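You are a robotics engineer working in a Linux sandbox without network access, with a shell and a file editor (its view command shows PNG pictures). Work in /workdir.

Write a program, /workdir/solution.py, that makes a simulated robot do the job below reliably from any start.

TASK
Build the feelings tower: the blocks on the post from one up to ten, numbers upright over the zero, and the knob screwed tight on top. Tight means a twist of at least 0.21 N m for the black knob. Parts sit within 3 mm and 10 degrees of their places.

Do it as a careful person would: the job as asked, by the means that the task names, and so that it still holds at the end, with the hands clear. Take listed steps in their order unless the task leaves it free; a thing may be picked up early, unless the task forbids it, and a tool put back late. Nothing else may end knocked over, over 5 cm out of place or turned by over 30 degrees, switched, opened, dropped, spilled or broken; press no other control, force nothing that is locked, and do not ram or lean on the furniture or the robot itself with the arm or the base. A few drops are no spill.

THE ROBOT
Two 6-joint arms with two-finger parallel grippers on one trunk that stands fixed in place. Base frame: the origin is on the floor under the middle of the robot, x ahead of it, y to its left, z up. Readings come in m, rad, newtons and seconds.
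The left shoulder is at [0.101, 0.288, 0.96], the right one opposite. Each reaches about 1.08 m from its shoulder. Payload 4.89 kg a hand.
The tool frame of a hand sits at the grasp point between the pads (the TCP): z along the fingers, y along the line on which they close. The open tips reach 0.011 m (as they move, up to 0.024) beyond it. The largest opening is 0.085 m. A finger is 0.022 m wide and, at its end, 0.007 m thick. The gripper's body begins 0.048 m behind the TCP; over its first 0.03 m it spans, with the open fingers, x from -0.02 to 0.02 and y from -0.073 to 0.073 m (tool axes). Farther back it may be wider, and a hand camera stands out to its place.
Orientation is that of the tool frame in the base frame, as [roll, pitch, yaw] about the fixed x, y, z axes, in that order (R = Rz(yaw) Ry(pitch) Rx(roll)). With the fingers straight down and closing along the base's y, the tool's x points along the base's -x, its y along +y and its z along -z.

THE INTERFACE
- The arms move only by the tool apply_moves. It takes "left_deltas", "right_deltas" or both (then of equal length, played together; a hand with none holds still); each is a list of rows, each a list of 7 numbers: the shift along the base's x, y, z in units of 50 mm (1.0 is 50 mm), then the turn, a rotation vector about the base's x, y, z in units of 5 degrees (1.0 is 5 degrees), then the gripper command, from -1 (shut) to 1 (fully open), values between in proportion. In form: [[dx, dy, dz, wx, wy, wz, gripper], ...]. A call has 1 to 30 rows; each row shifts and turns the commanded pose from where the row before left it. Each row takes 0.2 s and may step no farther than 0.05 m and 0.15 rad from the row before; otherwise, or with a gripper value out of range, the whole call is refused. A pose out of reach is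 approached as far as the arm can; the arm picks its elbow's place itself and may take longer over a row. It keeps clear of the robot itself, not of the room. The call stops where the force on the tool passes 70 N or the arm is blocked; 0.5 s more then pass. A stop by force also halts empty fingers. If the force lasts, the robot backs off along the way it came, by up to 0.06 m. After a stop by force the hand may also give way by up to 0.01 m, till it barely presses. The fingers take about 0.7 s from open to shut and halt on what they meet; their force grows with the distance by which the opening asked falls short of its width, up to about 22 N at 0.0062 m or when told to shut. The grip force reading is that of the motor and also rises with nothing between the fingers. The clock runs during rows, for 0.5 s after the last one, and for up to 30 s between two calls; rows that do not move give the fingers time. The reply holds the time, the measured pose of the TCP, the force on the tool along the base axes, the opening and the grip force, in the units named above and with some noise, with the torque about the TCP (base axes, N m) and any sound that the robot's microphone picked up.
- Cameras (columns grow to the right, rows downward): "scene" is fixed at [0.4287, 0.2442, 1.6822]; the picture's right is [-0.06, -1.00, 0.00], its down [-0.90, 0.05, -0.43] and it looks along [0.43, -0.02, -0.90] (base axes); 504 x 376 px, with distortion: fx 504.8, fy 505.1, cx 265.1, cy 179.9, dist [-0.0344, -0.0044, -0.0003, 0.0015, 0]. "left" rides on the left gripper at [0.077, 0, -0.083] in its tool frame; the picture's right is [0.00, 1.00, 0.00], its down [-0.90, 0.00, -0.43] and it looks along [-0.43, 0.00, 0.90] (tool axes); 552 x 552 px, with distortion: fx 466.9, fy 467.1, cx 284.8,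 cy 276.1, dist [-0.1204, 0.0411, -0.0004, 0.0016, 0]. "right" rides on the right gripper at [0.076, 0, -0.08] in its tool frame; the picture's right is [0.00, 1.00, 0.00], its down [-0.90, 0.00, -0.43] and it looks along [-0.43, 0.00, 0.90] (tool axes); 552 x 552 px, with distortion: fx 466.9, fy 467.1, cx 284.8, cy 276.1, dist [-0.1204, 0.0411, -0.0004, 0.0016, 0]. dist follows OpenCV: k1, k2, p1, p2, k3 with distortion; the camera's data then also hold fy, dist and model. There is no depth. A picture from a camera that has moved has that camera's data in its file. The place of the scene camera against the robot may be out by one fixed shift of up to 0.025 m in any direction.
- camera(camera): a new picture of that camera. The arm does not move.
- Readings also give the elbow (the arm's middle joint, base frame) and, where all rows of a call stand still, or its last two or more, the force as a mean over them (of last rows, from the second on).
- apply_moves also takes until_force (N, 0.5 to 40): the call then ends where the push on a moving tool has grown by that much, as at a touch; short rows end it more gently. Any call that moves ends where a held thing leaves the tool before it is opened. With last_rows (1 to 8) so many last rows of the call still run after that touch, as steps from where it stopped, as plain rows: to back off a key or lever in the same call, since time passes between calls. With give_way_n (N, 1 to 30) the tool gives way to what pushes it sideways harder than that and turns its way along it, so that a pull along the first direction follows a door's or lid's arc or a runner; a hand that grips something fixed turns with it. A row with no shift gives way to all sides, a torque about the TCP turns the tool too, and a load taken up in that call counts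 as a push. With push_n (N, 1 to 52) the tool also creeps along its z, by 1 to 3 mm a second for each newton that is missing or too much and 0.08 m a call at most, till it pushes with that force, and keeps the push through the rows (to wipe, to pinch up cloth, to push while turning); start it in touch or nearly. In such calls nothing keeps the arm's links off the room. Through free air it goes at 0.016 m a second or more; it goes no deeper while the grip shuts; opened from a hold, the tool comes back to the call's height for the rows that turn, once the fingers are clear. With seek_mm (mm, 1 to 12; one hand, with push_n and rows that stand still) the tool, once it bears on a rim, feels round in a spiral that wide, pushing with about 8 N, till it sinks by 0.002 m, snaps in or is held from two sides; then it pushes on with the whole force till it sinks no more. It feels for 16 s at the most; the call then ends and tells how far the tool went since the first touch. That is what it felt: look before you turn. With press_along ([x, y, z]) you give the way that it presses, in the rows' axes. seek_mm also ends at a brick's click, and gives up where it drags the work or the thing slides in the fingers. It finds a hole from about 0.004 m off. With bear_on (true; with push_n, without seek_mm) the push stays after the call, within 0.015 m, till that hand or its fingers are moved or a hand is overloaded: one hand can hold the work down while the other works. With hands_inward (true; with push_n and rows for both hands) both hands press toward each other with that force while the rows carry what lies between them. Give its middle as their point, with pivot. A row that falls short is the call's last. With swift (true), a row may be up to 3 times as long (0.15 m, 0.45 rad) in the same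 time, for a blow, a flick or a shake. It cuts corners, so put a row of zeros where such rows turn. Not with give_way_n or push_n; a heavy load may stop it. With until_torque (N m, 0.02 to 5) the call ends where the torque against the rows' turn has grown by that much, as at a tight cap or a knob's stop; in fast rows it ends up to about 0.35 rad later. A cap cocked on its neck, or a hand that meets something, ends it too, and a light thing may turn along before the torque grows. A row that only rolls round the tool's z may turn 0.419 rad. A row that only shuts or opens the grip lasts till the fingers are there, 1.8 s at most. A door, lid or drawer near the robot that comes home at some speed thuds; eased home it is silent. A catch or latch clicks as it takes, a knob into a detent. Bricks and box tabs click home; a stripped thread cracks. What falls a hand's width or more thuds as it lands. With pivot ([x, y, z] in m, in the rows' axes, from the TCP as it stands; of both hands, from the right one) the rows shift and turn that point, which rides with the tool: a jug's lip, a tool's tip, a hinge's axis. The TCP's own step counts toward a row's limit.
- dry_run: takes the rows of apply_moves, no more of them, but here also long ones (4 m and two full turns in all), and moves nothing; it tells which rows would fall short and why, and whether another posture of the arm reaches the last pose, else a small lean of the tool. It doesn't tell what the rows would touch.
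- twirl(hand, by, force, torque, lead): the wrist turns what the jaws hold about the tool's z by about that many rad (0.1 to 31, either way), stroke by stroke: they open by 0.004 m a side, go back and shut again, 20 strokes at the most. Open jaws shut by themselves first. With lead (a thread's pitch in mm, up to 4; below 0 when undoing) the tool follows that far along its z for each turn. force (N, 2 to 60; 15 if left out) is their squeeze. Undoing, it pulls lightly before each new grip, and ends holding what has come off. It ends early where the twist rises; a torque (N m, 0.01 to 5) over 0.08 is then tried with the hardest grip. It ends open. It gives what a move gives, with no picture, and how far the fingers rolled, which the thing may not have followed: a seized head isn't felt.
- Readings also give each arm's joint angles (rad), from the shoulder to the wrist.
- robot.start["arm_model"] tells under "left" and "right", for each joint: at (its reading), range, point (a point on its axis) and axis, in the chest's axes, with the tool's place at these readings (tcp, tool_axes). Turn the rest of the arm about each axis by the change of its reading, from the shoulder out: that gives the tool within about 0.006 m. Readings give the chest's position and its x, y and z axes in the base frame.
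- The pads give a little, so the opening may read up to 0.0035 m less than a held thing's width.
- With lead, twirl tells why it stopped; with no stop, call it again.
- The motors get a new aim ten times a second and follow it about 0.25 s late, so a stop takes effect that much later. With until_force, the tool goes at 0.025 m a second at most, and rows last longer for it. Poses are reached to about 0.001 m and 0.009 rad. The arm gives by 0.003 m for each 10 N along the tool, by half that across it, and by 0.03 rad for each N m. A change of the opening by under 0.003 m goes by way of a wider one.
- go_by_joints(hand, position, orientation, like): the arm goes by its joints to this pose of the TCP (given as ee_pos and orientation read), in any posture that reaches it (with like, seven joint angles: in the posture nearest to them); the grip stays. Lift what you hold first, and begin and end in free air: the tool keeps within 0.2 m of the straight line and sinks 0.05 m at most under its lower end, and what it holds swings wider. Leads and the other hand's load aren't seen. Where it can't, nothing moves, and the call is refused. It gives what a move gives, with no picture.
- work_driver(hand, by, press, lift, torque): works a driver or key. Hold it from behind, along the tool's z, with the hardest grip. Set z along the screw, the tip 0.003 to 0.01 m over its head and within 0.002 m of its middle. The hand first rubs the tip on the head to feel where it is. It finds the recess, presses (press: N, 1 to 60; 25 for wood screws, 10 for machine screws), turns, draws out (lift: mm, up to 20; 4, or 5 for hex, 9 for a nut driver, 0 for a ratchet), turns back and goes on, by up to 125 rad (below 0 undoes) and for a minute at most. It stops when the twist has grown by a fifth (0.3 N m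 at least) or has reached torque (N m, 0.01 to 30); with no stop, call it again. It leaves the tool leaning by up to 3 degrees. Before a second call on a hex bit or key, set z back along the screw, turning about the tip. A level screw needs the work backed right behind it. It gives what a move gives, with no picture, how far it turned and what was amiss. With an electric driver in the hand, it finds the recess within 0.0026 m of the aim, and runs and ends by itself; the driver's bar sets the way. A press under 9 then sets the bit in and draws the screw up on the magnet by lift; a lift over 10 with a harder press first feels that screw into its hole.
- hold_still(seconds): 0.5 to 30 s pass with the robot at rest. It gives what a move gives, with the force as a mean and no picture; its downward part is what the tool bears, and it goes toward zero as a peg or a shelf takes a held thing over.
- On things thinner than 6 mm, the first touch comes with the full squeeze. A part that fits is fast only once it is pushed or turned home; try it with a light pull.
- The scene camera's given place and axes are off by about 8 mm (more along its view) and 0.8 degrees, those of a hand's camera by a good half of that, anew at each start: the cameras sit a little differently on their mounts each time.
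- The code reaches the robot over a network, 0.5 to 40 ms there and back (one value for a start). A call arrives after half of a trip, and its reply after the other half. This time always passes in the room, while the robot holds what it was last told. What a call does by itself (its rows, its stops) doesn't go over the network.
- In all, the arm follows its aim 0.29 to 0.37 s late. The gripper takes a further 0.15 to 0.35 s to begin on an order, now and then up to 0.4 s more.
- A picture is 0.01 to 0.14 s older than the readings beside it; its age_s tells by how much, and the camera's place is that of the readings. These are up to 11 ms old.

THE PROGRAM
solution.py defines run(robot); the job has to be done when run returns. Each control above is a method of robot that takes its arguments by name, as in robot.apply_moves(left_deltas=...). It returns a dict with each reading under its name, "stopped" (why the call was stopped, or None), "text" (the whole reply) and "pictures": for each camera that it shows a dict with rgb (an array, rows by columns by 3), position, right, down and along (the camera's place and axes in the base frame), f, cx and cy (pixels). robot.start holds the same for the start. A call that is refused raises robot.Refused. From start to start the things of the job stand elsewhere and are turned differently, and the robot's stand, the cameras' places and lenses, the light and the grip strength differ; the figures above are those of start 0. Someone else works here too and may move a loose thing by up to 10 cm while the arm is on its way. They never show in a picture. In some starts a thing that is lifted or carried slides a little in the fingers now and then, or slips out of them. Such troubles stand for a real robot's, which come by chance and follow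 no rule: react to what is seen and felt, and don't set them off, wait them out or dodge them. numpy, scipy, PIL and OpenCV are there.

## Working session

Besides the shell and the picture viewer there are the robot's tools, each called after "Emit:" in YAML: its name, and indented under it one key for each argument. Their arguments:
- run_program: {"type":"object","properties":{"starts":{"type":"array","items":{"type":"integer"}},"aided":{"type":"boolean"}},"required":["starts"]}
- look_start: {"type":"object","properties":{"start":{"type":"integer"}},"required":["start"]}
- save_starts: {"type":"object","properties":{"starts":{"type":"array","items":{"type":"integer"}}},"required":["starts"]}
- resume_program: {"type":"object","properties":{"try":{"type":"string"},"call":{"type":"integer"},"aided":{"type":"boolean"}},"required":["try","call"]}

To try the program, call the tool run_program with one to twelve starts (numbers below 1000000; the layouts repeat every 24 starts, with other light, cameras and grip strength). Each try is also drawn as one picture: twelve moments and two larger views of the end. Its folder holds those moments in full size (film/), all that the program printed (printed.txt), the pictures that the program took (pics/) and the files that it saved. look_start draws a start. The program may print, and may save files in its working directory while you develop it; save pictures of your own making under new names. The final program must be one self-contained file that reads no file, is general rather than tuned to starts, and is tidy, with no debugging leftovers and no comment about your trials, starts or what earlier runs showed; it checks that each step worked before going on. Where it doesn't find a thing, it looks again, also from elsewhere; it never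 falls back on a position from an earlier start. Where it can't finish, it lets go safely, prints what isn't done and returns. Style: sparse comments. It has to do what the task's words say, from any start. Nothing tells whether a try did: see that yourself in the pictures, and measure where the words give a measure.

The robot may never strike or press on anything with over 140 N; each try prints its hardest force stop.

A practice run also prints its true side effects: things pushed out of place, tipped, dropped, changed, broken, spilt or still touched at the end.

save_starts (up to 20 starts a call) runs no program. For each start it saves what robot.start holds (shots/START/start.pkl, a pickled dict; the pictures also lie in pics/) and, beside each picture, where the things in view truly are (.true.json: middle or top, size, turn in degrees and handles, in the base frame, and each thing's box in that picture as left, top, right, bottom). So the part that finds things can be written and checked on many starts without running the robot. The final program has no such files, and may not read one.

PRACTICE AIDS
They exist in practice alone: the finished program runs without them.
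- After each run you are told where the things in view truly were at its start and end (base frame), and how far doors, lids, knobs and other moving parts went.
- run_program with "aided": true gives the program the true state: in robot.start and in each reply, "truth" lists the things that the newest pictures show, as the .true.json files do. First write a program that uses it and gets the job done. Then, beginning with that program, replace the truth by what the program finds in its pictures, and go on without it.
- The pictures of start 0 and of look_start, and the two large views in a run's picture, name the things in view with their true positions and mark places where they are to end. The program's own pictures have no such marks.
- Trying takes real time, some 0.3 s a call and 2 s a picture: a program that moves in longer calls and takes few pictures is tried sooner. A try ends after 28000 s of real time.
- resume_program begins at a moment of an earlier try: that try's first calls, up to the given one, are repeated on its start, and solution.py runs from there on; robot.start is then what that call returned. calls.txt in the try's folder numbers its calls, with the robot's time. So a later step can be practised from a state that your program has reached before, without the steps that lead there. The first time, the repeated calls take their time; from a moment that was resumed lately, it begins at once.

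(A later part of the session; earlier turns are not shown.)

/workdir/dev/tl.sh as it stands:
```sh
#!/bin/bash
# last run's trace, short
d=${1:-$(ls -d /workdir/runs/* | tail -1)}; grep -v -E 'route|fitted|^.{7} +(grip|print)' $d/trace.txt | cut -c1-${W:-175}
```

Emit:
run_program:
  starts: [56,30,33,38,44,46]

```text
start 56: the program ran to its end; ended at 810 s after 353 calls; force stops 0; side effects: none; picture: runs/021_start56/film.png
truly, at the start (base frame, m): tower stand middle [0.798, 0.215, 0.839], turned -87.0 degrees; number one block middle [0.917, 0.073, 0.739], turned 101.0 degrees; number two block middle [0.937, 0.227, 0.739], turned -38.0 degrees; number three block middle [0.752, 0.394, 0.739], turned -89.0 degrees; number four block middle [0.633, 0.133, 0.739], turned 90.0 degrees; number five block middle [0.855, 0.37, 0.739], turned -16.0 degrees; number six block middle [0.706, 0.182, 0.739], turned 82.0 degrees; number seven block middle [0.683, 0.303, 0.739], turned 94.0 degrees; number eight block middle [0.77, 0.056, 0.739], turned 56.0 degrees; number nine block middle [0.926, 0.355, 0.739], turned 86.0 degrees; number ten block middle [0.668, 0.032, 0.739], turned -23.0 degrees; black knob middle [0.859, 0.09, 0.741], turned 89.0 degrees; green plug middle [0.68, -0.052, 0.737], turned 0.0 degrees; blue plug middle [0.646, -0.128, 0.737], turned 0.0 degrees; white plug middle [0.714, -0.128, 0.737], turned 0.0 degrees; red plug middle [0.748, -0.052, 0.737], turned 0.0 degrees
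truly, at the end (base frame, m): tower stand middle [0.798, 0.215, 0.839], turned -88.0 degrees; number one block middle [0.798, 0.216, 0.767], turned -88.0 degrees; number two block middle [0.798, 0.215, 0.785], turned -88.0 degrees; number three block middle [0.798, 0.215, 0.803], turned -88.0 degrees; number four block middle [0.798, 0.215, 0.821], turned -88.0 degrees; number five block middle [0.798, 0.215, 0.839], turned -87.0 degrees; number six block middle [0.799, 0.215, 0.857], turned -88.0 degrees; number seven block middle [0.798, 0.215, 0.875], turned -88.0 degrees; number eight block middle [0.798, 0.215, 0.893], turned -88.0 degrees; number nine block middle [0.798, 0.215, 0.911], turned -88.0 degrees; number ten block middle [0.798, 0.215, 0.929], turned -88.0 degrees; black knob middle [0.798, 0.215, 0.948], turned 86.0 degrees; blue plug middle [0.646, -0.128, 0.737], turned 0.0 degrees
810 The tower is built and the knob is tight.
calls 354 cpu 51 odd 1

start 30: the program ran to its end; ended at 718 s after 327 calls; force stops 0; side effects: none; picture: runs/021_start30/film.png
truly, at the start (base frame, m): tower stand middle [0.805, 0.16, 0.839], turned -90.0 degrees; number one block middle [0.901, 0.233, 0.739], turned 74.0 degrees; number two block middle [0.706, 0.204, 0.739], turned -141.0 degrees; number three block middle [0.885, 0.34, 0.739], turned -96.0 degrees; number four block middle [0.657, 0.332, 0.739], turned 12.0 degrees; number five block middle [0.802, 0.332, 0.739], turned -111.0 degrees; number six block middle [0.809, 0.032, 0.739], turned 5.0 degrees; number seven block middle [0.663, 0.427, 0.739], turned -107.0 degrees; number eight block middle [0.641, 0.139, 0.739], turned 90.0 degrees; number nine block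 middle [0.859, 0.457, 0.739], turned -103.0 degrees; number ten block middle [0.682, 0.009, 0.739], turned -85.0 degrees; black knob middle [0.738, 0.277, 0.741], turned 107.0 degrees; door lever middle [0.439, 0.616, 1.021], turned to -0.0 degrees (shut 0.0, open 40.0); green plug middle [0.68, -0.102, 0.737], turned 0.0 degrees; blue plug middle [0.646, -0.178, 0.737], turned 0.0 degrees; red plug middle [0.748, -0.102, 0.737], turned 0.0 degrees
truly, at the end (base frame, m): tower stand middle [0.806, 0.16, 0.839], turned -90.0 degrees; number one block middle [0.806, 0.16, 0.767], turned -91.0 degrees; number two block middle [0.806, 0.16, 0.785], turned -91.0 degrees; number three block middle [0.806, 0.161, 0.803], turned -90.0 degrees; number four block middle [0.805, 0.16, 0.821], turned -91.0 degrees; number five block middle [0.806, 0.16, 0.839], turned -90.0 degrees; number six block middle [0.806, 0.161, 0.857], turned -90.0 degrees; number seven block middle [0.806, 0.161, 0.875], turned -91.0 degrees; number eight block middle [0.806, 0.161, 0.893], turned -91.0 degrees; number nine block middle [0.806, 0.161, 0.911], turned -91.0 degrees; number ten block middle [0.806, 0.16, 0.929], turned -91.0 degrees; black knob middle [0.806, 0.16, 0.948], turned 83.0 degrees; door lever middle [0.439, 0.616, 1.021], turned to -0.0 degrees (shut 0.0, open 40.0); blue plug middle [0.646, -0.178, 0.737], turned 0.0 degrees
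truly, parts that move: door lever turns from 0 (shut) to 40 (open) degrees: -0 at the start, -0 to -0 on the way, -0 at the end; door turns from 0 (shut) to 100 (open) degrees: 0 at the start, 0 to 0 on the way, 0 at the end
718 The tower is built and the knob is tight.
calls 328 cpu 42 odd 1

start 33: the program ran to its end; ended at 682 s after 285 calls; force stops 0; side effects: none; picture: runs/021_start33/film.png
truly, at the start (base frame, m): tower stand middle [0.808, 0.203, 0.839], turned -174.0 degrees; number one block middle [0.819, 0.038, 0.739], turned 24.0 degrees; number two block middle [0.934, 0.236, 0.739], turned 74.0 degrees; number three block middle [0.891, 0.431, 0.739], turned -80.0 degrees; number four block middle [0.648, 0.167, 0.739], turned -47.0 degrees; number five block middle [0.803, 0.492, 0.739], turned 6.0 degrees; number six block middle [0.901, 0.077, 0.739], turned -8.0 degrees; number seven block middle [0.656, 0.434, 0.739], turned -15.0 degrees; number eight block middle [0.733, 0.079, 0.739], turned -96.0 degrees; number nine block middle [0.79, 0.383, 0.739], turned -18.0 degrees; number ten block middle [0.656, 0.034, 0.739], turned -96.0 degrees; black knob middle [0.916, 0.329, 0.741], turned -31.0 degrees; door lever middle [0.439, 0.666, 1.021], turned to -0.0 degrees (shut 0.0, open 40.0); blue plug middle [0.646, -0.128, 0.737], turned 0.0 degrees; green plug middle [0.68, -0.052, 0.737], turned 0.0 degrees; white plug middle [0.714, -0.128, 0.737], turned 0.0 degrees
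truly, at the end (base frame, m): tower stand middle [0.808, 0.204, 0.839], turned -173.0 degrees; number one block middle [0.808, 0.204, 0.767], turned -174.0 degrees; number two block middle [0.808, 0.204, 0.785], turned -174.0 degrees; number three block middle [0.809, 0.204, 0.803], turned -173.0 degrees; number four block middle [0.808, 0.204, 0.821], turned -174.0 degrees; number five block middle [0.808, 0.204, 0.839], turned -174.0 degrees; number six block middle [0.808, 0.204, 0.857], turned -174.0 degrees; number seven block middle [0.808, 0.204, 0.875], turned -173.0 degrees; number eight block middle [0.808, 0.204, 0.893], turned -173.0 degrees; number nine block middle [0.808, 0.204, 0.911], turned -173.0 degrees; number ten block middle [0.808, 0.204, 0.929], turned -174.0 degrees; black knob middle [0.808, 0.204, 0.948], turned -55.0 degrees; door lever middle [0.439, 0.666, 1.021], turned to -0.0 degrees (shut 0.0, open 40.0); blue plug middle [0.646, -0.128, 0.737], turned 0.0 degrees
truly, parts that move: door lever turns from 0 (shut) to 40 (open) degrees: -0 at the start, -0 to -0 on the way, -0 at the end; door turns from 0 (shut) to 100 (open) degrees: 0 at the start, 0 to 0 on the way, 0 at the end
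682 The tower is built and the knob is tight.
calls 286 cpu 42 odd 1

start 38: the program ran to its end; ended at 724 s after 313 calls; force stops 0; side effects: none; picture: runs/021_start38/film.png
truly, at the start (base frame, m): tower stand middle [0.788, 0.214, 0.839], turned -75.0 degrees; number one block middle [0.656, 0.107, 0.739], turned -106.0 degrees; number two block middle [0.787, 0.352, 0.739], turned 57.0 degrees; number three block middle [0.714, 0.487, 0.739], turned -47.0 degrees; number four block middle [0.909, 0.243, 0.739], turned 154.0 degrees; number five block middle [0.695, 0.412, 0.739], turned 176.0 degrees; number six block middle [0.749, 0.08, 0.739], turned 65.0 degrees; number seven block middle [0.912, 0.353, 0.739], turned -104.0 degrees; number eight block middle [0.922, 0.157, 0.739], turned 49.0 degrees; number nine block middle [0.854, 0.064, 0.739], turned -1.0 degrees; number ten block middle [0.657, 0.227, 0.739], turned -31.0 degrees; black knob middle [0.653, 0.315, 0.741], turned -121.0 degrees; door lever middle [0.439, 0.666, 1.021], turned to -0.0 degrees (shut 0.0, open 40.0); blue plug middle [0.646, -0.128, 0.737], turned 0.0 degrees; green plug middle [0.68, -0.052, 0.737], turned 0.0 degrees; white plug middle [0.714, -0.128, 0.737], turned 0.0 degrees
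truly, at the end (base frame, m): tower stand middle [0.787, 0.214, 0.839], turned -75.0 degrees; number one block middle [0.787, 0.215, 0.767], turned -75.0 degrees; number two block middle [0.787, 0.214, 0.785], turned -75.0 degrees; number three block middle [0.787, 0.214, 0.803], turned -75.0 degrees; number four block middle [0.788, 0.214, 0.821], turned -75.0 degrees; number five block middle [0.788, 0.214, 0.839], turned -75.0 degrees; number six block middle [0.787, 0.214, 0.857], turned -75.0 degrees; number seven block middle [0.787, 0.215, 0.875], turned -75.0 degrees; number eight block middle [0.787, 0.214, 0.893], turned -75.0 degrees; number nine block middle [0.787, 0.214, 0.911], turned -75.0 degrees; number ten block middle [0.787, 0.214, 0.929], turned -75.0 degrees; black knob middle [0.787, 0.214, 0.948], turned -143.0 degrees; door lever middle [0.439, 0.666, 1.021], turned to -0.0 degrees (shut 0.0, open 40.0); blue plug middle [0.646, -0.128, 0.737], turned 0.0 degrees
truly, parts that move: door lever turns from 0 (shut) to 40 (open) degrees: -0 at the start, -0 to -0 on the way, -0 at the end
724 The tower is built and the knob is tight.
calls 314 cpu 48 odd 1

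start 44: the program ran to its end; ended at 741 s after 344 calls; force stops 0; side effects: none; picture: runs/021_start44/film.png
truly, at the start (base frame, m): tower stand middle [0.805, 0.16, 0.839], turned -90.0 degrees; number one block middle [0.905, 0.273, 0.739], turned -177.0 degrees; number two block middle [0.733, 0.473, 0.739], turned 86.0 degrees; number three block middle [0.715, 0.316, 0.739], turned 167.0 degrees; number four block middle [0.909, 0.2, 0.739], turned -77.0 degrees; number five block middle [0.683, 0.206, 0.739], turned -115.0 degrees; number six block middle [0.789, 0.318, 0.739], turned 61.0 degrees; number seven block middle [0.706, 0.388, 0.739], turned -151.0 degrees; number eight block middle [0.688, 0.104, 0.739], turned -111.0 degrees; number nine block middle [0.882, 0.37, 0.739], turned 180.0 degrees; number ten block middle [0.715, 0.019, 0.739], turned 6.0 degrees; black knob middle [0.897, 0.449, 0.741], turned -77.0 degrees; door lever middle [0.439, 0.616, 1.021], turned to -0.0 degrees (shut 0.0, open 40.0); green plug middle [0.68, -0.102, 0.737], turned 0.0 degrees; blue plug middle [0.646, -0.178, 0.737], turned 0.0 degrees; red plug middle [0.748, -0.102, 0.737], turned 0.0 degrees
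truly, at the end (base frame, m): tower stand middle [0.806, 0.16, 0.839], turned -91.0 degrees; number one block middle [0.805, 0.161, 0.767], turned -91.0 degrees; number two block middle [0.805, 0.16, 0.785], turned -91.0 degrees; number three block middle [0.806, 0.16, 0.803], turned -91.0 degrees; number four block middle [0.806, 0.161, 0.821], turned -91.0 degrees; number five block middle [0.805, 0.16, 0.839], turned -91.0 degrees; number six block middle [0.806, 0.161, 0.857], turned -91.0 degrees; number seven block middle [0.805, 0.16, 0.875], turned -91.0 degrees; number eight block middle [0.806, 0.16, 0.893], turned -91.0 degrees; number nine block middle [0.806, 0.16, 0.911], turned -91.0 degrees; number ten block middle [0.806, 0.16, 0.929], turned -91.0 degrees; black knob middle [0.806, 0.16, 0.948], turned 175.0 degrees; blue plug middle [0.646, -0.178, 0.737], turned 0.0 degrees
truly, parts that move: door lever turns from 0 (shut) to 40 (open) degrees: -0 at the start, -0 to -0 on the way, -0 at the end; door turns from 0 (shut) to 100 (open) degrees: 0 at the start, 0 to 0 on the way, 0 at the end
106 Trying again: block 2 slipped from the fingers
231 Trying again: block 4 lies otherwise than thought
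741 The tower is built and the knob is tight.
calls 345 cpu 50 odd 2

start 46: the program ran to its end; ended at 752 s after 348 calls; force stops 0; side effects: none; picture: runs/021_start46/film.png
truly, at the start (base frame, m): tower stand middle [0.809, 0.235, 0.839], turned -101.0 degrees; number one block middle [0.851, 0.045, 0.739], turned -18.0 degrees; number two block middle [0.738, 0.504, 0.739], turned -95.0 degrees; number three block middle [0.659, 0.263, 0.739], turned 74.0 degrees; number four block middle [0.667, 0.188, 0.739], turned -65.0 degrees; number five block middle [0.703, 0.084, 0.739], turned 11.0 degrees; number six block middle [0.936, 0.246, 0.739], turned 46.0 degrees; number seven block middle [0.832, 0.524, 0.739], turned -158.0 degrees; number eight block middle [0.917, 0.15, 0.739], turned -69.0 degrees; number nine block middle [0.96, 0.34, 0.739], turned 165.0 degrees; number ten block middle [0.705, 0.361, 0.739], turned -33.0 degrees; black knob middle [0.864, 0.412, 0.741], turned -97.0 degrees; door lever middle [0.439, 0.666, 1.021], turned to -0.0 degrees (shut 0.0, open 40.0); green plug middle [0.68, -0.052, 0.737], turned 0.0 degrees; blue plug middle [0.646, -0.128, 0.737], turned 0.0 degrees; white plug middle [0.714, -0.128, 0.737], turned 0.0 degrees
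truly, at the end (base frame, m): tower stand middle [0.81, 0.235, 0.839], turned -100.0 degrees; number one block middle [0.809, 0.234, 0.767], turned -101.0 degrees; number two block middle [0.809, 0.235, 0.785], turned -100.0 degrees; number three block middle [0.81, 0.234, 0.803], turned -100.0 degrees; number four block middle [0.809, 0.234, 0.821], turned -100.0 degrees; number five block middle [0.81, 0.234, 0.839], turned -100.0 degrees; number six block middle [0.809, 0.234, 0.857], turned -100.0 degrees; number seven block middle [0.809, 0.234, 0.875], turned -100.0 degrees; number eight block middle [0.809, 0.235, 0.893], turned -101.0 degrees; number nine block middle [0.809, 0.235, 0.911], turned -101.0 degrees; number ten block middle [0.81, 0.235, 0.929], turned -103.0 degrees; black knob middle [0.81, 0.235, 0.948], turned 73.0 degrees; door lever middle [0.439, 0.666, 1.021], turned to -0.0 degrees (shut 0.0, open 40.0); blue plug middle [0.646, -0.128, 0.737], turned 0.0 degrees
truly, parts that move: door lever turns from 0 (shut) to 40 (open) degrees: -0 at the start, -0 to -0 on the way, -0 at the end; door turns from 0 (shut) to 100 (open) degrees: 0 at the start, 0 to 0 on the way, 0 at the end
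204 Trying again: block 3 slipped from the fingers
752 The tower is built and the knob is tight.
calls 349 cpu 47 odd 3
```

```bash
cd /workdir; for r in 44 46; do W=190 dev/tl.sh runs/021_start$r | grep -B5 -A9 -E 'PRINT Try' | grep -v detect; echo =====; done | head -90; for r in runs/021_*; do echo $r $(grep -c '> thread' $r/trace.txt) lay $(grep -c '> lay_down' $r/trace.txt) miss $(grep -c ') 7 -> True' $r/trace.txt) $(grep -E 'find_stud|knob_gap' $r/trace.txt | sed 's/.*->//') touches $(grep -c ') 3 -> ' $r/trace.txt); done
```

```text
  98.6  feel (731.8 458.5 757.3|85.8 40.0 -0.0) 6 -> False (730.7 458.9 758.2|85.9 40.3 -0.0) F [-0.3, 0.2, -0.3] 
 102.7  inspect -> True hold[0.3, 0.2, 23.1] 2[733.4, 472.7, 798.6] yaw 86 up 1.00 share 0.81 
 102.7 > thread 2
 102.7  > lay_down
 105.7 !! call 53 stopped in row 9 (left hand): the held thing left the tool; the commanded pose is now the measured one
 105.7 PRINT Trying again: block 2 slipped from the fingers
 105.7 > recover 2
 108.4 > search 2
 111.3  examine 2[746.0, 451.8, 739.6] yaw 66 up 1.00 pic56 -> True 2[746.0, 451.7, 739.6] yaw 66 up 1.00 
 111.3 print 2[746.0, 451.7, 739.6] yaw 66 up 1.00 lead 1.05
 111.3 > pick 2[746.0, 451.7, 739.6] yaw 66 up 1.00
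 111.3  best_grasp 2[746.0, 451.7, 739.6] yaw 66 up 1.00 -> [(740.0 438.2 757.3|66.1 40.0 0.0) hold[-0.0, 0.0, 23.0]]  
 114.4  confirm 2 pic60 -> True 2[746.3, 451.6, 739.6] yaw 66 up 1.00 share 0.99 
 116.4  feel (740.3 438.0 792.3|66.3 40.0 0.0) 8 -> False (739.7 438.1 791.2|66.4 40.3 0.1) F [-0.1, -0.2, -0.5] 
--
 225.6  seated 3 -> True 3[804.5, 159.3, 803.3] yaw -92 up 1.00 share 0.78 
 225.6 print 4[908.6, 199.6, 739.5] yaw -77 up 1.00 lead 1.00
 225.6 > pick 4[908.6, 199.6, 739.5] yaw -77 up 1.00
 225.6  best_grasp 4[908.6, 199.6, 739.5] yaw -77 up 1.00 -> [(910.8 200.1 755.1|12.7 -8.0 0.0) hold[-0.0, -0.0, 15.7]]  
 231.4 PRINT Trying again: block 4 lies otherwise than thought
 231.4 print 4[983.4, 235.3, 739.5] yaw -80 up 1.00 lead 1.05
 231.4 > pick 4[983.4, 235.3, 739.5] yaw -80 up 1.00
 231.4  best_grasp 4[983.4, 235.3, 739.5] yaw -80 up 1.00 -> [(981.2 234.9 755.1|9.8 8.0 0.0) hold[-0.0, -0.0, 15.7]]  
 233.3  confirm 4 pic127 -> True 4[983.3, 235.0, 739.5] yaw -80 up 1.00 share 1.00 
 235.2  feel (981.2 234.6 790.1|9.6 8.0 0.0) 8 -> False (981.9 233.8 789.7|9.8 8.1 0.1) F [-0.2, 0.4, 0.1] 
 237.4  feel (981.2 234.6 755.1|9.6 8.0 -0.0) 6 -> False (980.4 234.6 755.7|9.3 8.1 0.1) F [-1.0, 0.0, 0.5] 
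 240.7  inspect -> True hold[-0.6, -0.3, 16.8] 4[983.5, 234.8, 798.2] yaw -80 up 1.00 share 0.83 
 240.7 > thread 4
 240.7  > lay_down
=====
 197.2  feel (670.3 269.6 756.8|89.6 38.0 0.0) 6 -> False (670.7 268.3 757.2|89.3 38.3 0.0) F [-0.2, -0.6, 0.9] 
 201.4  inspect -> True hold[-0.2, 0.2, 22.4] 3[669.0, 284.1, 798.9] yaw -1 up 1.00 share 0.88 
 201.4 > thread 3
 204.1 !! call 120 [('heard', 'thud')]
 204.1 !! call 120 stopped in row 10 (left hand): the held thing left the tool; the commanded pose is now the measured one
 204.1 PRINT Trying again: block 3 slipped from the fingers
 204.1 > recover 3
 206.5 > search 3
 216.2  examine 3[682.6, 281.3, 739.9] yaw 153 up 1.00 pic125 -> True 3[682.9, 281.2, 739.9] yaw 152 up 1.00 
 216.2 print 3[682.9, 281.2, 739.9] yaw -28 up 1.00 lead 1.00
 216.2 > pick 3[682.9, 281.2, 739.9] yaw -28 up 1.00
 216.2  best_grasp 3[682.9, 281.2, 739.9] yaw -28 up 1.00 -> [(676.7 269.5 756.8|62.4 38.0 0.0) hold[0.0, 0.0, 21.5]]  
 223.5  confirm 3 pic129 -> True 3[682.7, 281.5, 739.9] yaw -28 up 1.00 share 1.00 
=====
runs/021_start30 18 lay 8 miss 0 True -0.0006498 touches 4
runs/021_start33 14 lay 4 miss 0 True -0.0007283 touches 4
runs/021_start38 15 lay 5 miss 0 True -0.0005185 touches 4
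runs/021_start44 17 lay 8 miss 0 True -0.0006234 touches 4
runs/021_start46 18 lay 7 miss 0 True -0.0008782 touches 4
runs/021_start56 19 lay 10 miss 0 True -0.0003173 touches 4
```

Emit:
run_program:
  starts: [76,63,66,48,49,50,53,35]

```text
start 76: the program ran to its end; ended at 570 s after 150 calls; force stops 6, the hardest at 70 N; side effects: none; picture: runs/022_start76/film.png
truly, at the start (base frame, m): tower stand middle [0.793, 0.202, 0.839], turned -94.0 degrees; number one block middle [0.941, -0.02, 0.739], turned 15.0 degrees; number two block middle [0.723, 0.438, 0.739], turned 158.0 degrees; number three block middle [0.905, 0.308, 0.739], turned 104.0 degrees; number four block middle [0.666, 0.176, 0.739], turned -137.0 degrees; number five block middle [0.875, 0.498, 0.739], turned -72.0 degrees; number six block middle [0.9, 0.125, 0.739], turned 177.0 degrees; number seven block middle [0.725, 0.344, 0.739], turned -121.0 degrees; number eight block middle [0.804, 0.065, 0.739], turned 95.0 degrees; number nine block middle [0.826, 0.338, 0.739], turned -76.0 degrees; number ten block middle [0.658, 0.063, 0.739], turned -114.0 degrees; black knob middle [0.901, 0.205, 0.741], turned 136.0 degrees; blue plug middle [0.646, -0.128, 0.737], turned 0.0 degrees; green plug middle [0.68, -0.052, 0.737], turned 0.0 degrees; white plug middle [0.714, -0.128, 0.737], turned 0.0 degrees; red plug middle [0.748, -0.052, 0.737], turned 0.0 degrees
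truly, at the end (base frame, m): tower stand middle [0.793, 0.202, 0.839], turned -94.0 degrees; number one block middle [0.939, -0.001, 0.739], turned 4.0 degrees; number two block middle [0.723, 0.438, 0.739], turned 158.0 degrees; number three block middle [0.905, 0.308, 0.739], turned 104.0 degrees; number four block middle [0.666, 0.176, 0.739], turned -137.0 degrees; number five block middle [0.875, 0.498, 0.739], turned -72.0 degrees; number eight block middle [0.804, 0.065, 0.739], turned 95.0 degrees; number nine block middle [0.826, 0.338, 0.739], turned -76.0 degrees; number ten block middle [0.658, 0.063, 0.739], turned -114.0 degrees; black knob middle [0.901, 0.205, 0.741], turned 136.0 degrees; red plug middle [0.748, -0.052, 0.737], turned 0.0 degrees; yellow plug middle [0.782, -0.128, 0.737], turned 0.0 degrees; leaflet middle [1.063, 0.235, 0.863], turned -90.0 degrees; green plug middle [0.68, -0.052, 0.737], turned 0.0 degrees; white plug middle [0.714, -0.128, 0.737], turned 0.0 degrees; blue plug middle [0.646, -0.128, 0.737], turned 0.0 degrees
truly, parts that move: door lever turns from 0 (shut) to 40 (open) degrees: -0 at the start, -0 to -0 on the way, -0 at the end
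150 Trying again: there is no free path
150 Trying again: there is no free path
150 Trying again: there is no free path
150 Trying again: there is no free path
150 Trying again: there is no free path
150 Trying again: there is no free path
150 Trying again: there is no free path
150 Trying again: there is no free path
150 Trying again: there is no free path
150 Trying again: there is no free path
150 Trying again: there is no free path
150 Trying again: there is no free path
226 Trying again: there is no free path
568 Trying again: there is no free path
568 Trying again: there is no free path
568 Stopped: block 1 could not be put on.
568 Not in place: block 1, block 2, block 3, block 4, block 5, block 6, block 7, block 8, block 9, block 10, the knob.
calls 151 cpu 328 odd 6

start 63: the program ran to its end; ended at 688 s after 307 calls; force stops 0; side effects: none; picture: runs/022_start63/film.png
truly, at the start (base frame, m): tower stand middle [0.875, 0.225, 0.839], turned 18.0 degrees; number one block middle [0.97, 0.002, 0.739], turned -138.0 degrees; number two block middle [0.742, 0.424, 0.739], turned -165.0 degrees; number three block middle [0.869, 0.455, 0.739], turned 30.0 degrees; number four block middle [0.711, 0.112, 0.739], turned 73.0 degrees; number five block middle [0.828, 0.352, 0.739], turned 48.0 degrees; number six block middle [0.926, 0.083, 0.739], turned -6.0 degrees; number seven block middle [0.698, 0.544, 0.739], turned -111.0 degrees; number eight block middle [0.823, 0.096, 0.739], turned 120.0 degrees; number nine block middle [0.732, 0.332, 0.739], turned -106.0 degrees; number ten block middle [0.674, 0.203, 0.739], turned 61.0 degrees; black knob middle [0.904, 0.369, 0.741], turned 48.0 degrees; blue plug middle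 [0.646, -0.128, 0.737], turned 0.0 degrees; green plug middle [0.68, -0.052, 0.737], turned 0.0 degrees; white plug middle [0.714, -0.128, 0.737], turned 0.0 degrees; red plug middle [0.748, -0.052, 0.737], turned 0.0 degrees
truly, at the end (base frame, m): tower stand middle [0.875, 0.223, 0.839], turned 17.0 degrees; number one block middle [0.875, 0.223, 0.767], turned 17.0 degrees; number two block middle [0.875, 0.223, 0.785], turned 17.0 degrees; number three block middle [0.876, 0.223, 0.803], turned 16.0 degrees; number four block middle [0.875, 0.223, 0.821], turned 17.0 degrees; number five block middle [0.875, 0.223, 0.839], turned 17.0 degrees; number six block middle [0.876, 0.223, 0.857], turned 17.0 degrees; number seven block middle [0.875, 0.223, 0.875], turned 16.0 degrees; number eight block middle [0.875, 0.224, 0.893], turned 16.0 degrees; number nine block middle [0.876, 0.223, 0.911], turned 17.0 degrees; number ten block middle [0.875, 0.223, 0.929], turned 16.0 degrees; black knob middle [0.875, 0.223, 0.948], turned 17.0 degrees; blue plug middle [0.646, -0.128, 0.737], turned 0.0 degrees
306 Trying again: block 7 lies otherwise than thought
688 The tower is built and the knob is tight.
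calls 308 cpu 42 odd 1

start 66: the program ran to its end; ended at 713 s after 324 calls; force stops 0; side effects: none; picture: runs/022_start66/film.png
truly, at the start (base frame, m): tower stand middle [0.811, 0.224, 0.839], turned 156.0 degrees; number one block middle [0.929, 0.018, 0.739], turned 154.0 degrees; number two block middle [0.886, 0.468, 0.739], turned 119.0 degrees; number three block middle [0.916, 0.392, 0.739], turned -131.0 degrees; number four block middle [0.777, 0.052, 0.739], turned 80.0 degrees; number five block middle [0.713, 0.434, 0.739], turned 34.0 degrees; number six block middle [0.884, 0.098, 0.739], turned -35.0 degrees; number seven block middle [0.691, 0.053, 0.739], turned -178.0 degrees; number eight block middle [0.682, 0.238, 0.739], turned -71.0 degrees; number nine block middle [0.667, 0.343, 0.739], turned 164.0 degrees; number ten block middle [0.632, -0.032, 0.739], turned 90.0 degrees; black knob middle [0.649, 0.509, 0.741], turned -82.0 degrees; blue plug middle [0.646, -0.128, 0.737], turned 0.0 degrees; green plug middle [0.68, -0.052, 0.737], turned 0.0 degrees; white plug middle [0.714, -0.128, 0.737], turned 0.0 degrees; red plug middle [0.748, -0.052, 0.737], turned 0.0 degrees
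truly, at the end (base frame, m): tower stand middle [0.812, 0.223, 0.839], turned 156.0 degrees; number one block middle [0.812, 0.223, 0.767], turned 156.0 degrees; number two block middle [0.811, 0.223, 0.785], turned 157.0 degrees; number three block middle [0.811, 0.223, 0.803], turned 156.0 degrees; number four block middle [0.812, 0.223, 0.821], turned 157.0 degrees; number five block middle [0.811, 0.223, 0.839], turned 157.0 degrees; number six block middle [0.812, 0.224, 0.857], turned 156.0 degrees; number seven block middle [0.811, 0.223, 0.875], turned 156.0 degrees; number eight block middle [0.811, 0.224, 0.893], turned 156.0 degrees; number nine block middle [0.811, 0.223, 0.911], turned 156.0 degrees; number ten block middle [0.812, 0.223, 0.929], turned 157.0 degrees; black knob middle [0.812, 0.223, 0.948], turned -168.0 degrees; blue plug middle [0.646, -0.128, 0.737], turned 0.0 degrees
truly, parts that move: door turns from 0 (shut) to 100 (open) degrees: 0 at the start, 0 to 0 on the way, 0 at the end
190 Trying again: block 3 slipped from the fingers
714 The tower is built and the knob is tight.
calls 325 cpu 53 odd 2

start 48: the program ran to its end; ended at 693 s after 319 calls; force stops 0; side effects: none; picture: runs/022_start48/film.png
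truly, at the start (base frame, m): tower stand middle [0.808, 0.182, 0.839], turned -97.0 degrees; number one block middle [0.936, 0.284, 0.739], turned -110.0 degrees; number two block middle [0.872, 0.45, 0.739], turned 70.0 degrees; number three block middle [0.701, 0.428, 0.739], turned -34.0 degrees; number four block middle [0.649, 0.096, 0.739], turned -75.0 degrees; number five block middle [0.706, 0.332, 0.739], turned -66.0 degrees; number six block middle [0.891, 0.042, 0.739], turned 107.0 degrees; number seven block middle [0.685, 0.229, 0.739], turned 22.0 degrees; number eight block middle [0.784, 0.011, 0.739], turned 96.0 degrees; number nine block middle [0.825, 0.334, 0.739], turned 129.0 degrees; number ten block middle [0.718, -0.011, 0.739], turned -87.0 degrees; black knob middle [0.918, 0.11, 0.741], turned 51.0 degrees; door lever middle [0.439, 0.616, 1.021], turned to -0.0 degrees (shut 0.0, open 40.0); green plug middle [0.68, -0.102, 0.737], turned 0.0 degrees; blue plug middle [0.646, -0.178, 0.737], turned 0.0 degrees; white plug middle [0.714, -0.178, 0.737], turned 0.0 degrees
truly, at the end (base frame, m): tower stand middle [0.808, 0.182, 0.839], turned -97.0 degrees; number one block middle [0.808, 0.182, 0.767], turned -98.0 degrees; number two block middle [0.808, 0.182, 0.785], turned -98.0 degrees; number three block middle [0.808, 0.182, 0.803], turned -97.0 degrees; number four block middle [0.808, 0.182, 0.821], turned -97.0 degrees; number five block middle [0.808, 0.182, 0.839], turned -97.0 degrees; number six block middle [0.808, 0.182, 0.857], turned -97.0 degrees; number seven block middle [0.808, 0.182, 0.875], turned -97.0 degrees; number eight block middle [0.808, 0.182, 0.893], turned -97.0 degrees; number nine block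 middle [0.808, 0.183, 0.911], turned -98.0 degrees; number ten block middle [0.808, 0.183, 0.929], turned -97.0 degrees; black knob middle [0.808, 0.182, 0.948], turned 18.0 degrees; door lever middle [0.439, 0.616, 1.021], turned to -0.0 degrees (shut 0.0, open 40.0); blue plug middle [0.646, -0.178, 0.737], turned 0.0 degrees
truly, parts that move: door lever turns from 0 (shut) to 40 (open) degrees: -0 at the start, -0 to -0 on the way, -0 at the end; door turns from 0 (shut) to 100 (open) degrees: 0 at the start, 0 to 0 on the way, 0 at the end
693 The tower is built and the knob is tight.
calls 320 cpu 41 odd 1

start 49: the program ran to its end; ended at 798 s after 389 calls; force stops 0; side effects: none; picture: runs/022_start49/film.png
truly, at the start (base frame, m): tower stand middle [0.837, 0.175, 0.839], turned -178.0 degrees; number one block middle [0.806, 0.06, 0.739], turned -95.0 degrees; number two block middle [0.753, 0.401, 0.739], turned 179.0 degrees; number three block middle [0.71, 0.529, 0.739], turned 167.0 degrees; number four block middle [0.713, 0.151, 0.739], turned -27.0 degrees; number five block middle [0.913, 0.27, 0.739], turned -15.0 degrees; number six block middle [0.893, 0.07, 0.739], turned -174.0 degrees; number seven block middle [0.826, 0.405, 0.739], turned -103.0 degrees; number eight block middle [0.669, 0.262, 0.739], turned 95.0 degrees; number nine block middle [0.748, 0.313, 0.739], turned 156.0 degrees; number ten block middle [0.732, 0.053, 0.739], turned 2.0 degrees; black knob middle [0.91, 0.377, 0.741], turned -106.0 degrees; blue plug middle [0.646, -0.128, 0.737], turned 0.0 degrees; green plug middle [0.68, -0.052, 0.737], turned 0.0 degrees; white plug middle [0.714, -0.128, 0.737], turned 0.0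 degrees; red plug middle [0.748, -0.052, 0.737], turned 0.0 degrees
truly, at the end (base frame, m): tower stand middle [0.837, 0.176, 0.839], turned -178.0 degrees; number one block middle [0.837, 0.176, 0.767], turned -178.0 degrees; number two block middle [0.837, 0.175, 0.785], turned -178.0 degrees; number three block middle [0.837, 0.176, 0.803], turned -178.0 degrees; number four block middle [0.837, 0.176, 0.821], turned -178.0 degrees; number five block middle [0.838, 0.176, 0.839], turned -178.0 degrees; number six block middle [0.837, 0.175, 0.857], turned -178.0 degrees; number seven block middle [0.837, 0.176, 0.875], turned -178.0 degrees; number eight block middle [0.837, 0.176, 0.893], turned -178.0 degrees; number nine block middle [0.837, 0.175, 0.911], turned -178.0 degrees; number ten block middle [0.837, 0.176, 0.929], turned -178.0 degrees; black knob middle [0.837, 0.176, 0.948], turned -138.0 degrees; blue plug middle [0.646, -0.128, 0.737], turned 0.0 degrees
truly, parts that move: door turns from 0 (shut) to 100 (open) degrees: 0 at the start, 0 to 0 on the way, 0 at the end
798 The tower is built and the knob is tight.
calls 390 cpu 51 odd 1

start 50: the program ran to its end; ended at 749 s after 328 calls; force stops 0; side effects: none; picture: runs/022_start50/film.png
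truly, at the start (base frame, m): tower stand middle [0.806, 0.146, 0.839], turned 4.0 degrees; number one block middle [0.93, 0.068, 0.739], turned 65.0 degrees; number two block middle [0.653, 0.245, 0.739], turned 161.0 degrees; number three block middle [0.9, 0.288, 0.739], turned 80.0 degrees; number four block middle [0.821, -0.007, 0.739], turned -13.0 degrees; number five block middle [0.802, 0.392, 0.739], turned -154.0 degrees; number six block middle [0.689, 0.131, 0.739], turned -150.0 degrees; number seven block middle [0.707, 0.372, 0.739], turned 149.0 degrees; number eight block middle [0.956, 0.173, 0.739], turned -86.0 degrees; number nine block middle [0.745, 0.271, 0.739], turned 26.0 degrees; number ten block middle [0.661, 0.008, 0.739], turned 170.0 degrees; black knob middle [0.825, 0.27, 0.741], turned -72.0 degrees; door lever middle [0.439, 0.616, 1.021], turned to -0.0 degrees (shut 0.0, open 40.0); green plug middle [0.68, -0.102, 0.737], turned 0.0 degrees; blue plug middle [0.646, -0.178, 0.737], turned 0.0 degrees; white plug middle [0.714, -0.178, 0.737], turned 0.0 degrees
truly, at the end (base frame, m): tower stand middle [0.806, 0.146, 0.839], turned 4.0 degrees; number one block middle [0.807, 0.146, 0.767], turned 4.0 degrees; number two block middle [0.807, 0.145, 0.785], turned 4.0 degrees; number three block middle [0.807, 0.145, 0.803], turned 4.0 degrees; number four block middle [0.806, 0.146, 0.821], turned 3.0 degrees; number five block middle [0.807, 0.145, 0.839], turned 4.0 degrees; number six block middle [0.806, 0.145, 0.857], turned 4.0 degrees; number seven block middle [0.807, 0.146, 0.875], turned 4.0 degrees; number eight block middle [0.806, 0.145, 0.893], turned 4.0 degrees; number nine block middle [0.807,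 0.146, 0.911], turned 3.0 degrees; number ten block middle [0.806, 0.145, 0.929], turned 4.0 degrees; black knob middle [0.806, 0.146, 0.948], turned -101.0 degrees; blue plug middle [0.646, -0.178, 0.737], turned 0.0 degrees
truly, parts that move: door lever turns from 0 (shut) to 40 (open) degrees: -0 at the start, -0 to -0 on the way, -0 at the end
68 Trying again: block 1 lies otherwise than thought
749 The tower is built and the knob is tight.
calls 329 cpu 44 odd 1

start 53: the program ran to its end; ended at 793 s after 383 calls; force stops 0; side effects: none; picture: runs/022_start53/film.png
truly, at the start (base frame, m): tower stand middle [0.824, 0.22, 0.839], turned -80.0 degrees; number one block middle [0.813, 0.055, 0.739], turned -57.0 degrees; number two block middle [0.732, 0.509, 0.739], turned -104.0 degrees; number three block middle [0.883, 0.39, 0.739], turned 96.0 degrees; number four block middle [0.931, 0.289, 0.739], turned -164.0 degrees; number five block middle [0.704, 0.337, 0.739], turned 129.0 degrees; number six block middle [0.678, 0.178, 0.739], turned -93.0 degrees; number seven block middle [0.64, 0.259, 0.739], turned -91.0 degrees; number eight block middle [0.971, 0.15, 0.739], turned 87.0 degrees; number nine block middle [0.774, 0.421, 0.739], turned 97.0 degrees; number ten block middle [0.648, 0.045, 0.739], turned 8.0 degrees; black knob middle [0.637, 0.327, 0.741], turned -70.0 degrees; green plug middle [0.68, -0.052, 0.737], turned 1.0 degrees; blue plug middle [0.646, -0.128, 0.737], turned 1.0 degrees; white plug middle [0.714, -0.128, 0.737], turned 1.0 degrees; red plug middle [0.748, -0.052, 0.737], turned 1.0 degrees
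truly, at the end (base frame, m): tower stand middle [0.824, 0.22, 0.839], turned -80.0 degrees; number one block middle [0.824, 0.221, 0.767], turned -81.0 degrees; number two block middle [0.824, 0.221, 0.785], turned -81.0 degrees; number three block middle [0.824, 0.22, 0.803], turned -81.0 degrees; number four block middle [0.824, 0.22, 0.821], turned -81.0 degrees; number five block middle [0.824, 0.22, 0.839], turned -80.0 degrees; number six block middle [0.824, 0.221, 0.857], turned -81.0 degrees; number seven block middle [0.824, 0.22, 0.875], turned -81.0 degrees; number eight block middle [0.824, 0.221, 0.893], turned -80.0 degrees; number nine block middle [0.824, 0.221, 0.911], turned -81.0 degrees; number ten block middle [0.824, 0.221, 0.929], turned -81.0 degrees; black knob middle [0.824, 0.22, 0.948], turned -96.0 degrees; blue plug middle [0.646, -0.128, 0.737], turned 1.0 degrees
truly, parts that move: door turns from 0 (shut) to 100 (open) degrees: 0 at the start, 0 to 0 on the way, 0 at the end
793 The tower is built and the knob is tight.
calls 384 cpu 52 odd 1

start 35: the program ran to its end; ended at 790 s after 350 calls; force stops 0; side effects: none; picture: runs/022_start35/film.png
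truly, at the start (base frame, m): tower stand middle [0.816, 0.261, 0.839], turned -142.0 degrees; number one block middle [0.836, 0.055, 0.739], turned -55.0 degrees; number two block middle [0.654, 0.253, 0.739], turned 9.0 degrees; number three block middle [0.961, 0.276, 0.739], turned 153.0 degrees; number four block middle [0.957, 0.161, 0.739], turned 74.0 degrees; number five block middle [0.813, 0.547, 0.739], turned -174.0 degrees; number six block middle [0.92, 0.076, 0.739], turned 69.0 degrees; number seven block middle [0.868, 0.397, 0.739], turned -6.0 degrees; number eight block middle [0.645, 0.338, 0.739], turned -19.0 degrees; number nine block middle [0.681, 0.51, 0.739], turned 40.0 degrees; number ten block middle [0.73, 0.112, 0.739], turned 152.0 degrees; black knob middle [0.723, 0.401, 0.741], turned 0.0 degrees; green plug middle [0.68, -0.052, 0.737], turned 1.0 degrees; blue plug middle [0.646, -0.128, 0.737], turned 1.0 degrees; red plug middle [0.748, -0.052, 0.737], turned 1.0 degrees; white plug middle [0.714, -0.128, 0.737], turned 1.0 degrees
truly, at the end (base frame, m): tower stand middle [0.816, 0.261, 0.839], turned -143.0 degrees; number one block middle [0.816, 0.26, 0.767], turned -143.0 degrees; number two block middle [0.817, 0.26, 0.785], turned -143.0 degrees; number three block middle [0.816, 0.26, 0.803], turned -142.0 degrees; number four block middle [0.816, 0.26, 0.821], turned -142.0 degrees; number five block middle [0.817, 0.261, 0.839], turned -143.0 degrees; number six block middle [0.816, 0.261, 0.857], turned -142.0 degrees; number seven block middle [0.816, 0.261, 0.875], turned -142.0 degrees; number eight block middle [0.816, 0.26, 0.893], turned -143.0 degrees; number nine block middle [0.816, 0.26, 0.911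], turned -142.0 degrees; number ten block middle [0.816, 0.261, 0.929], turned -142.0 degrees; black knob middle [0.816, 0.261, 0.948], turned -28.0 degrees; blue plug middle [0.646, -0.128, 0.737], turned 1.0 degrees
790 The tower is built and the knob is tight.
calls 351 cpu 48 odd 1
```

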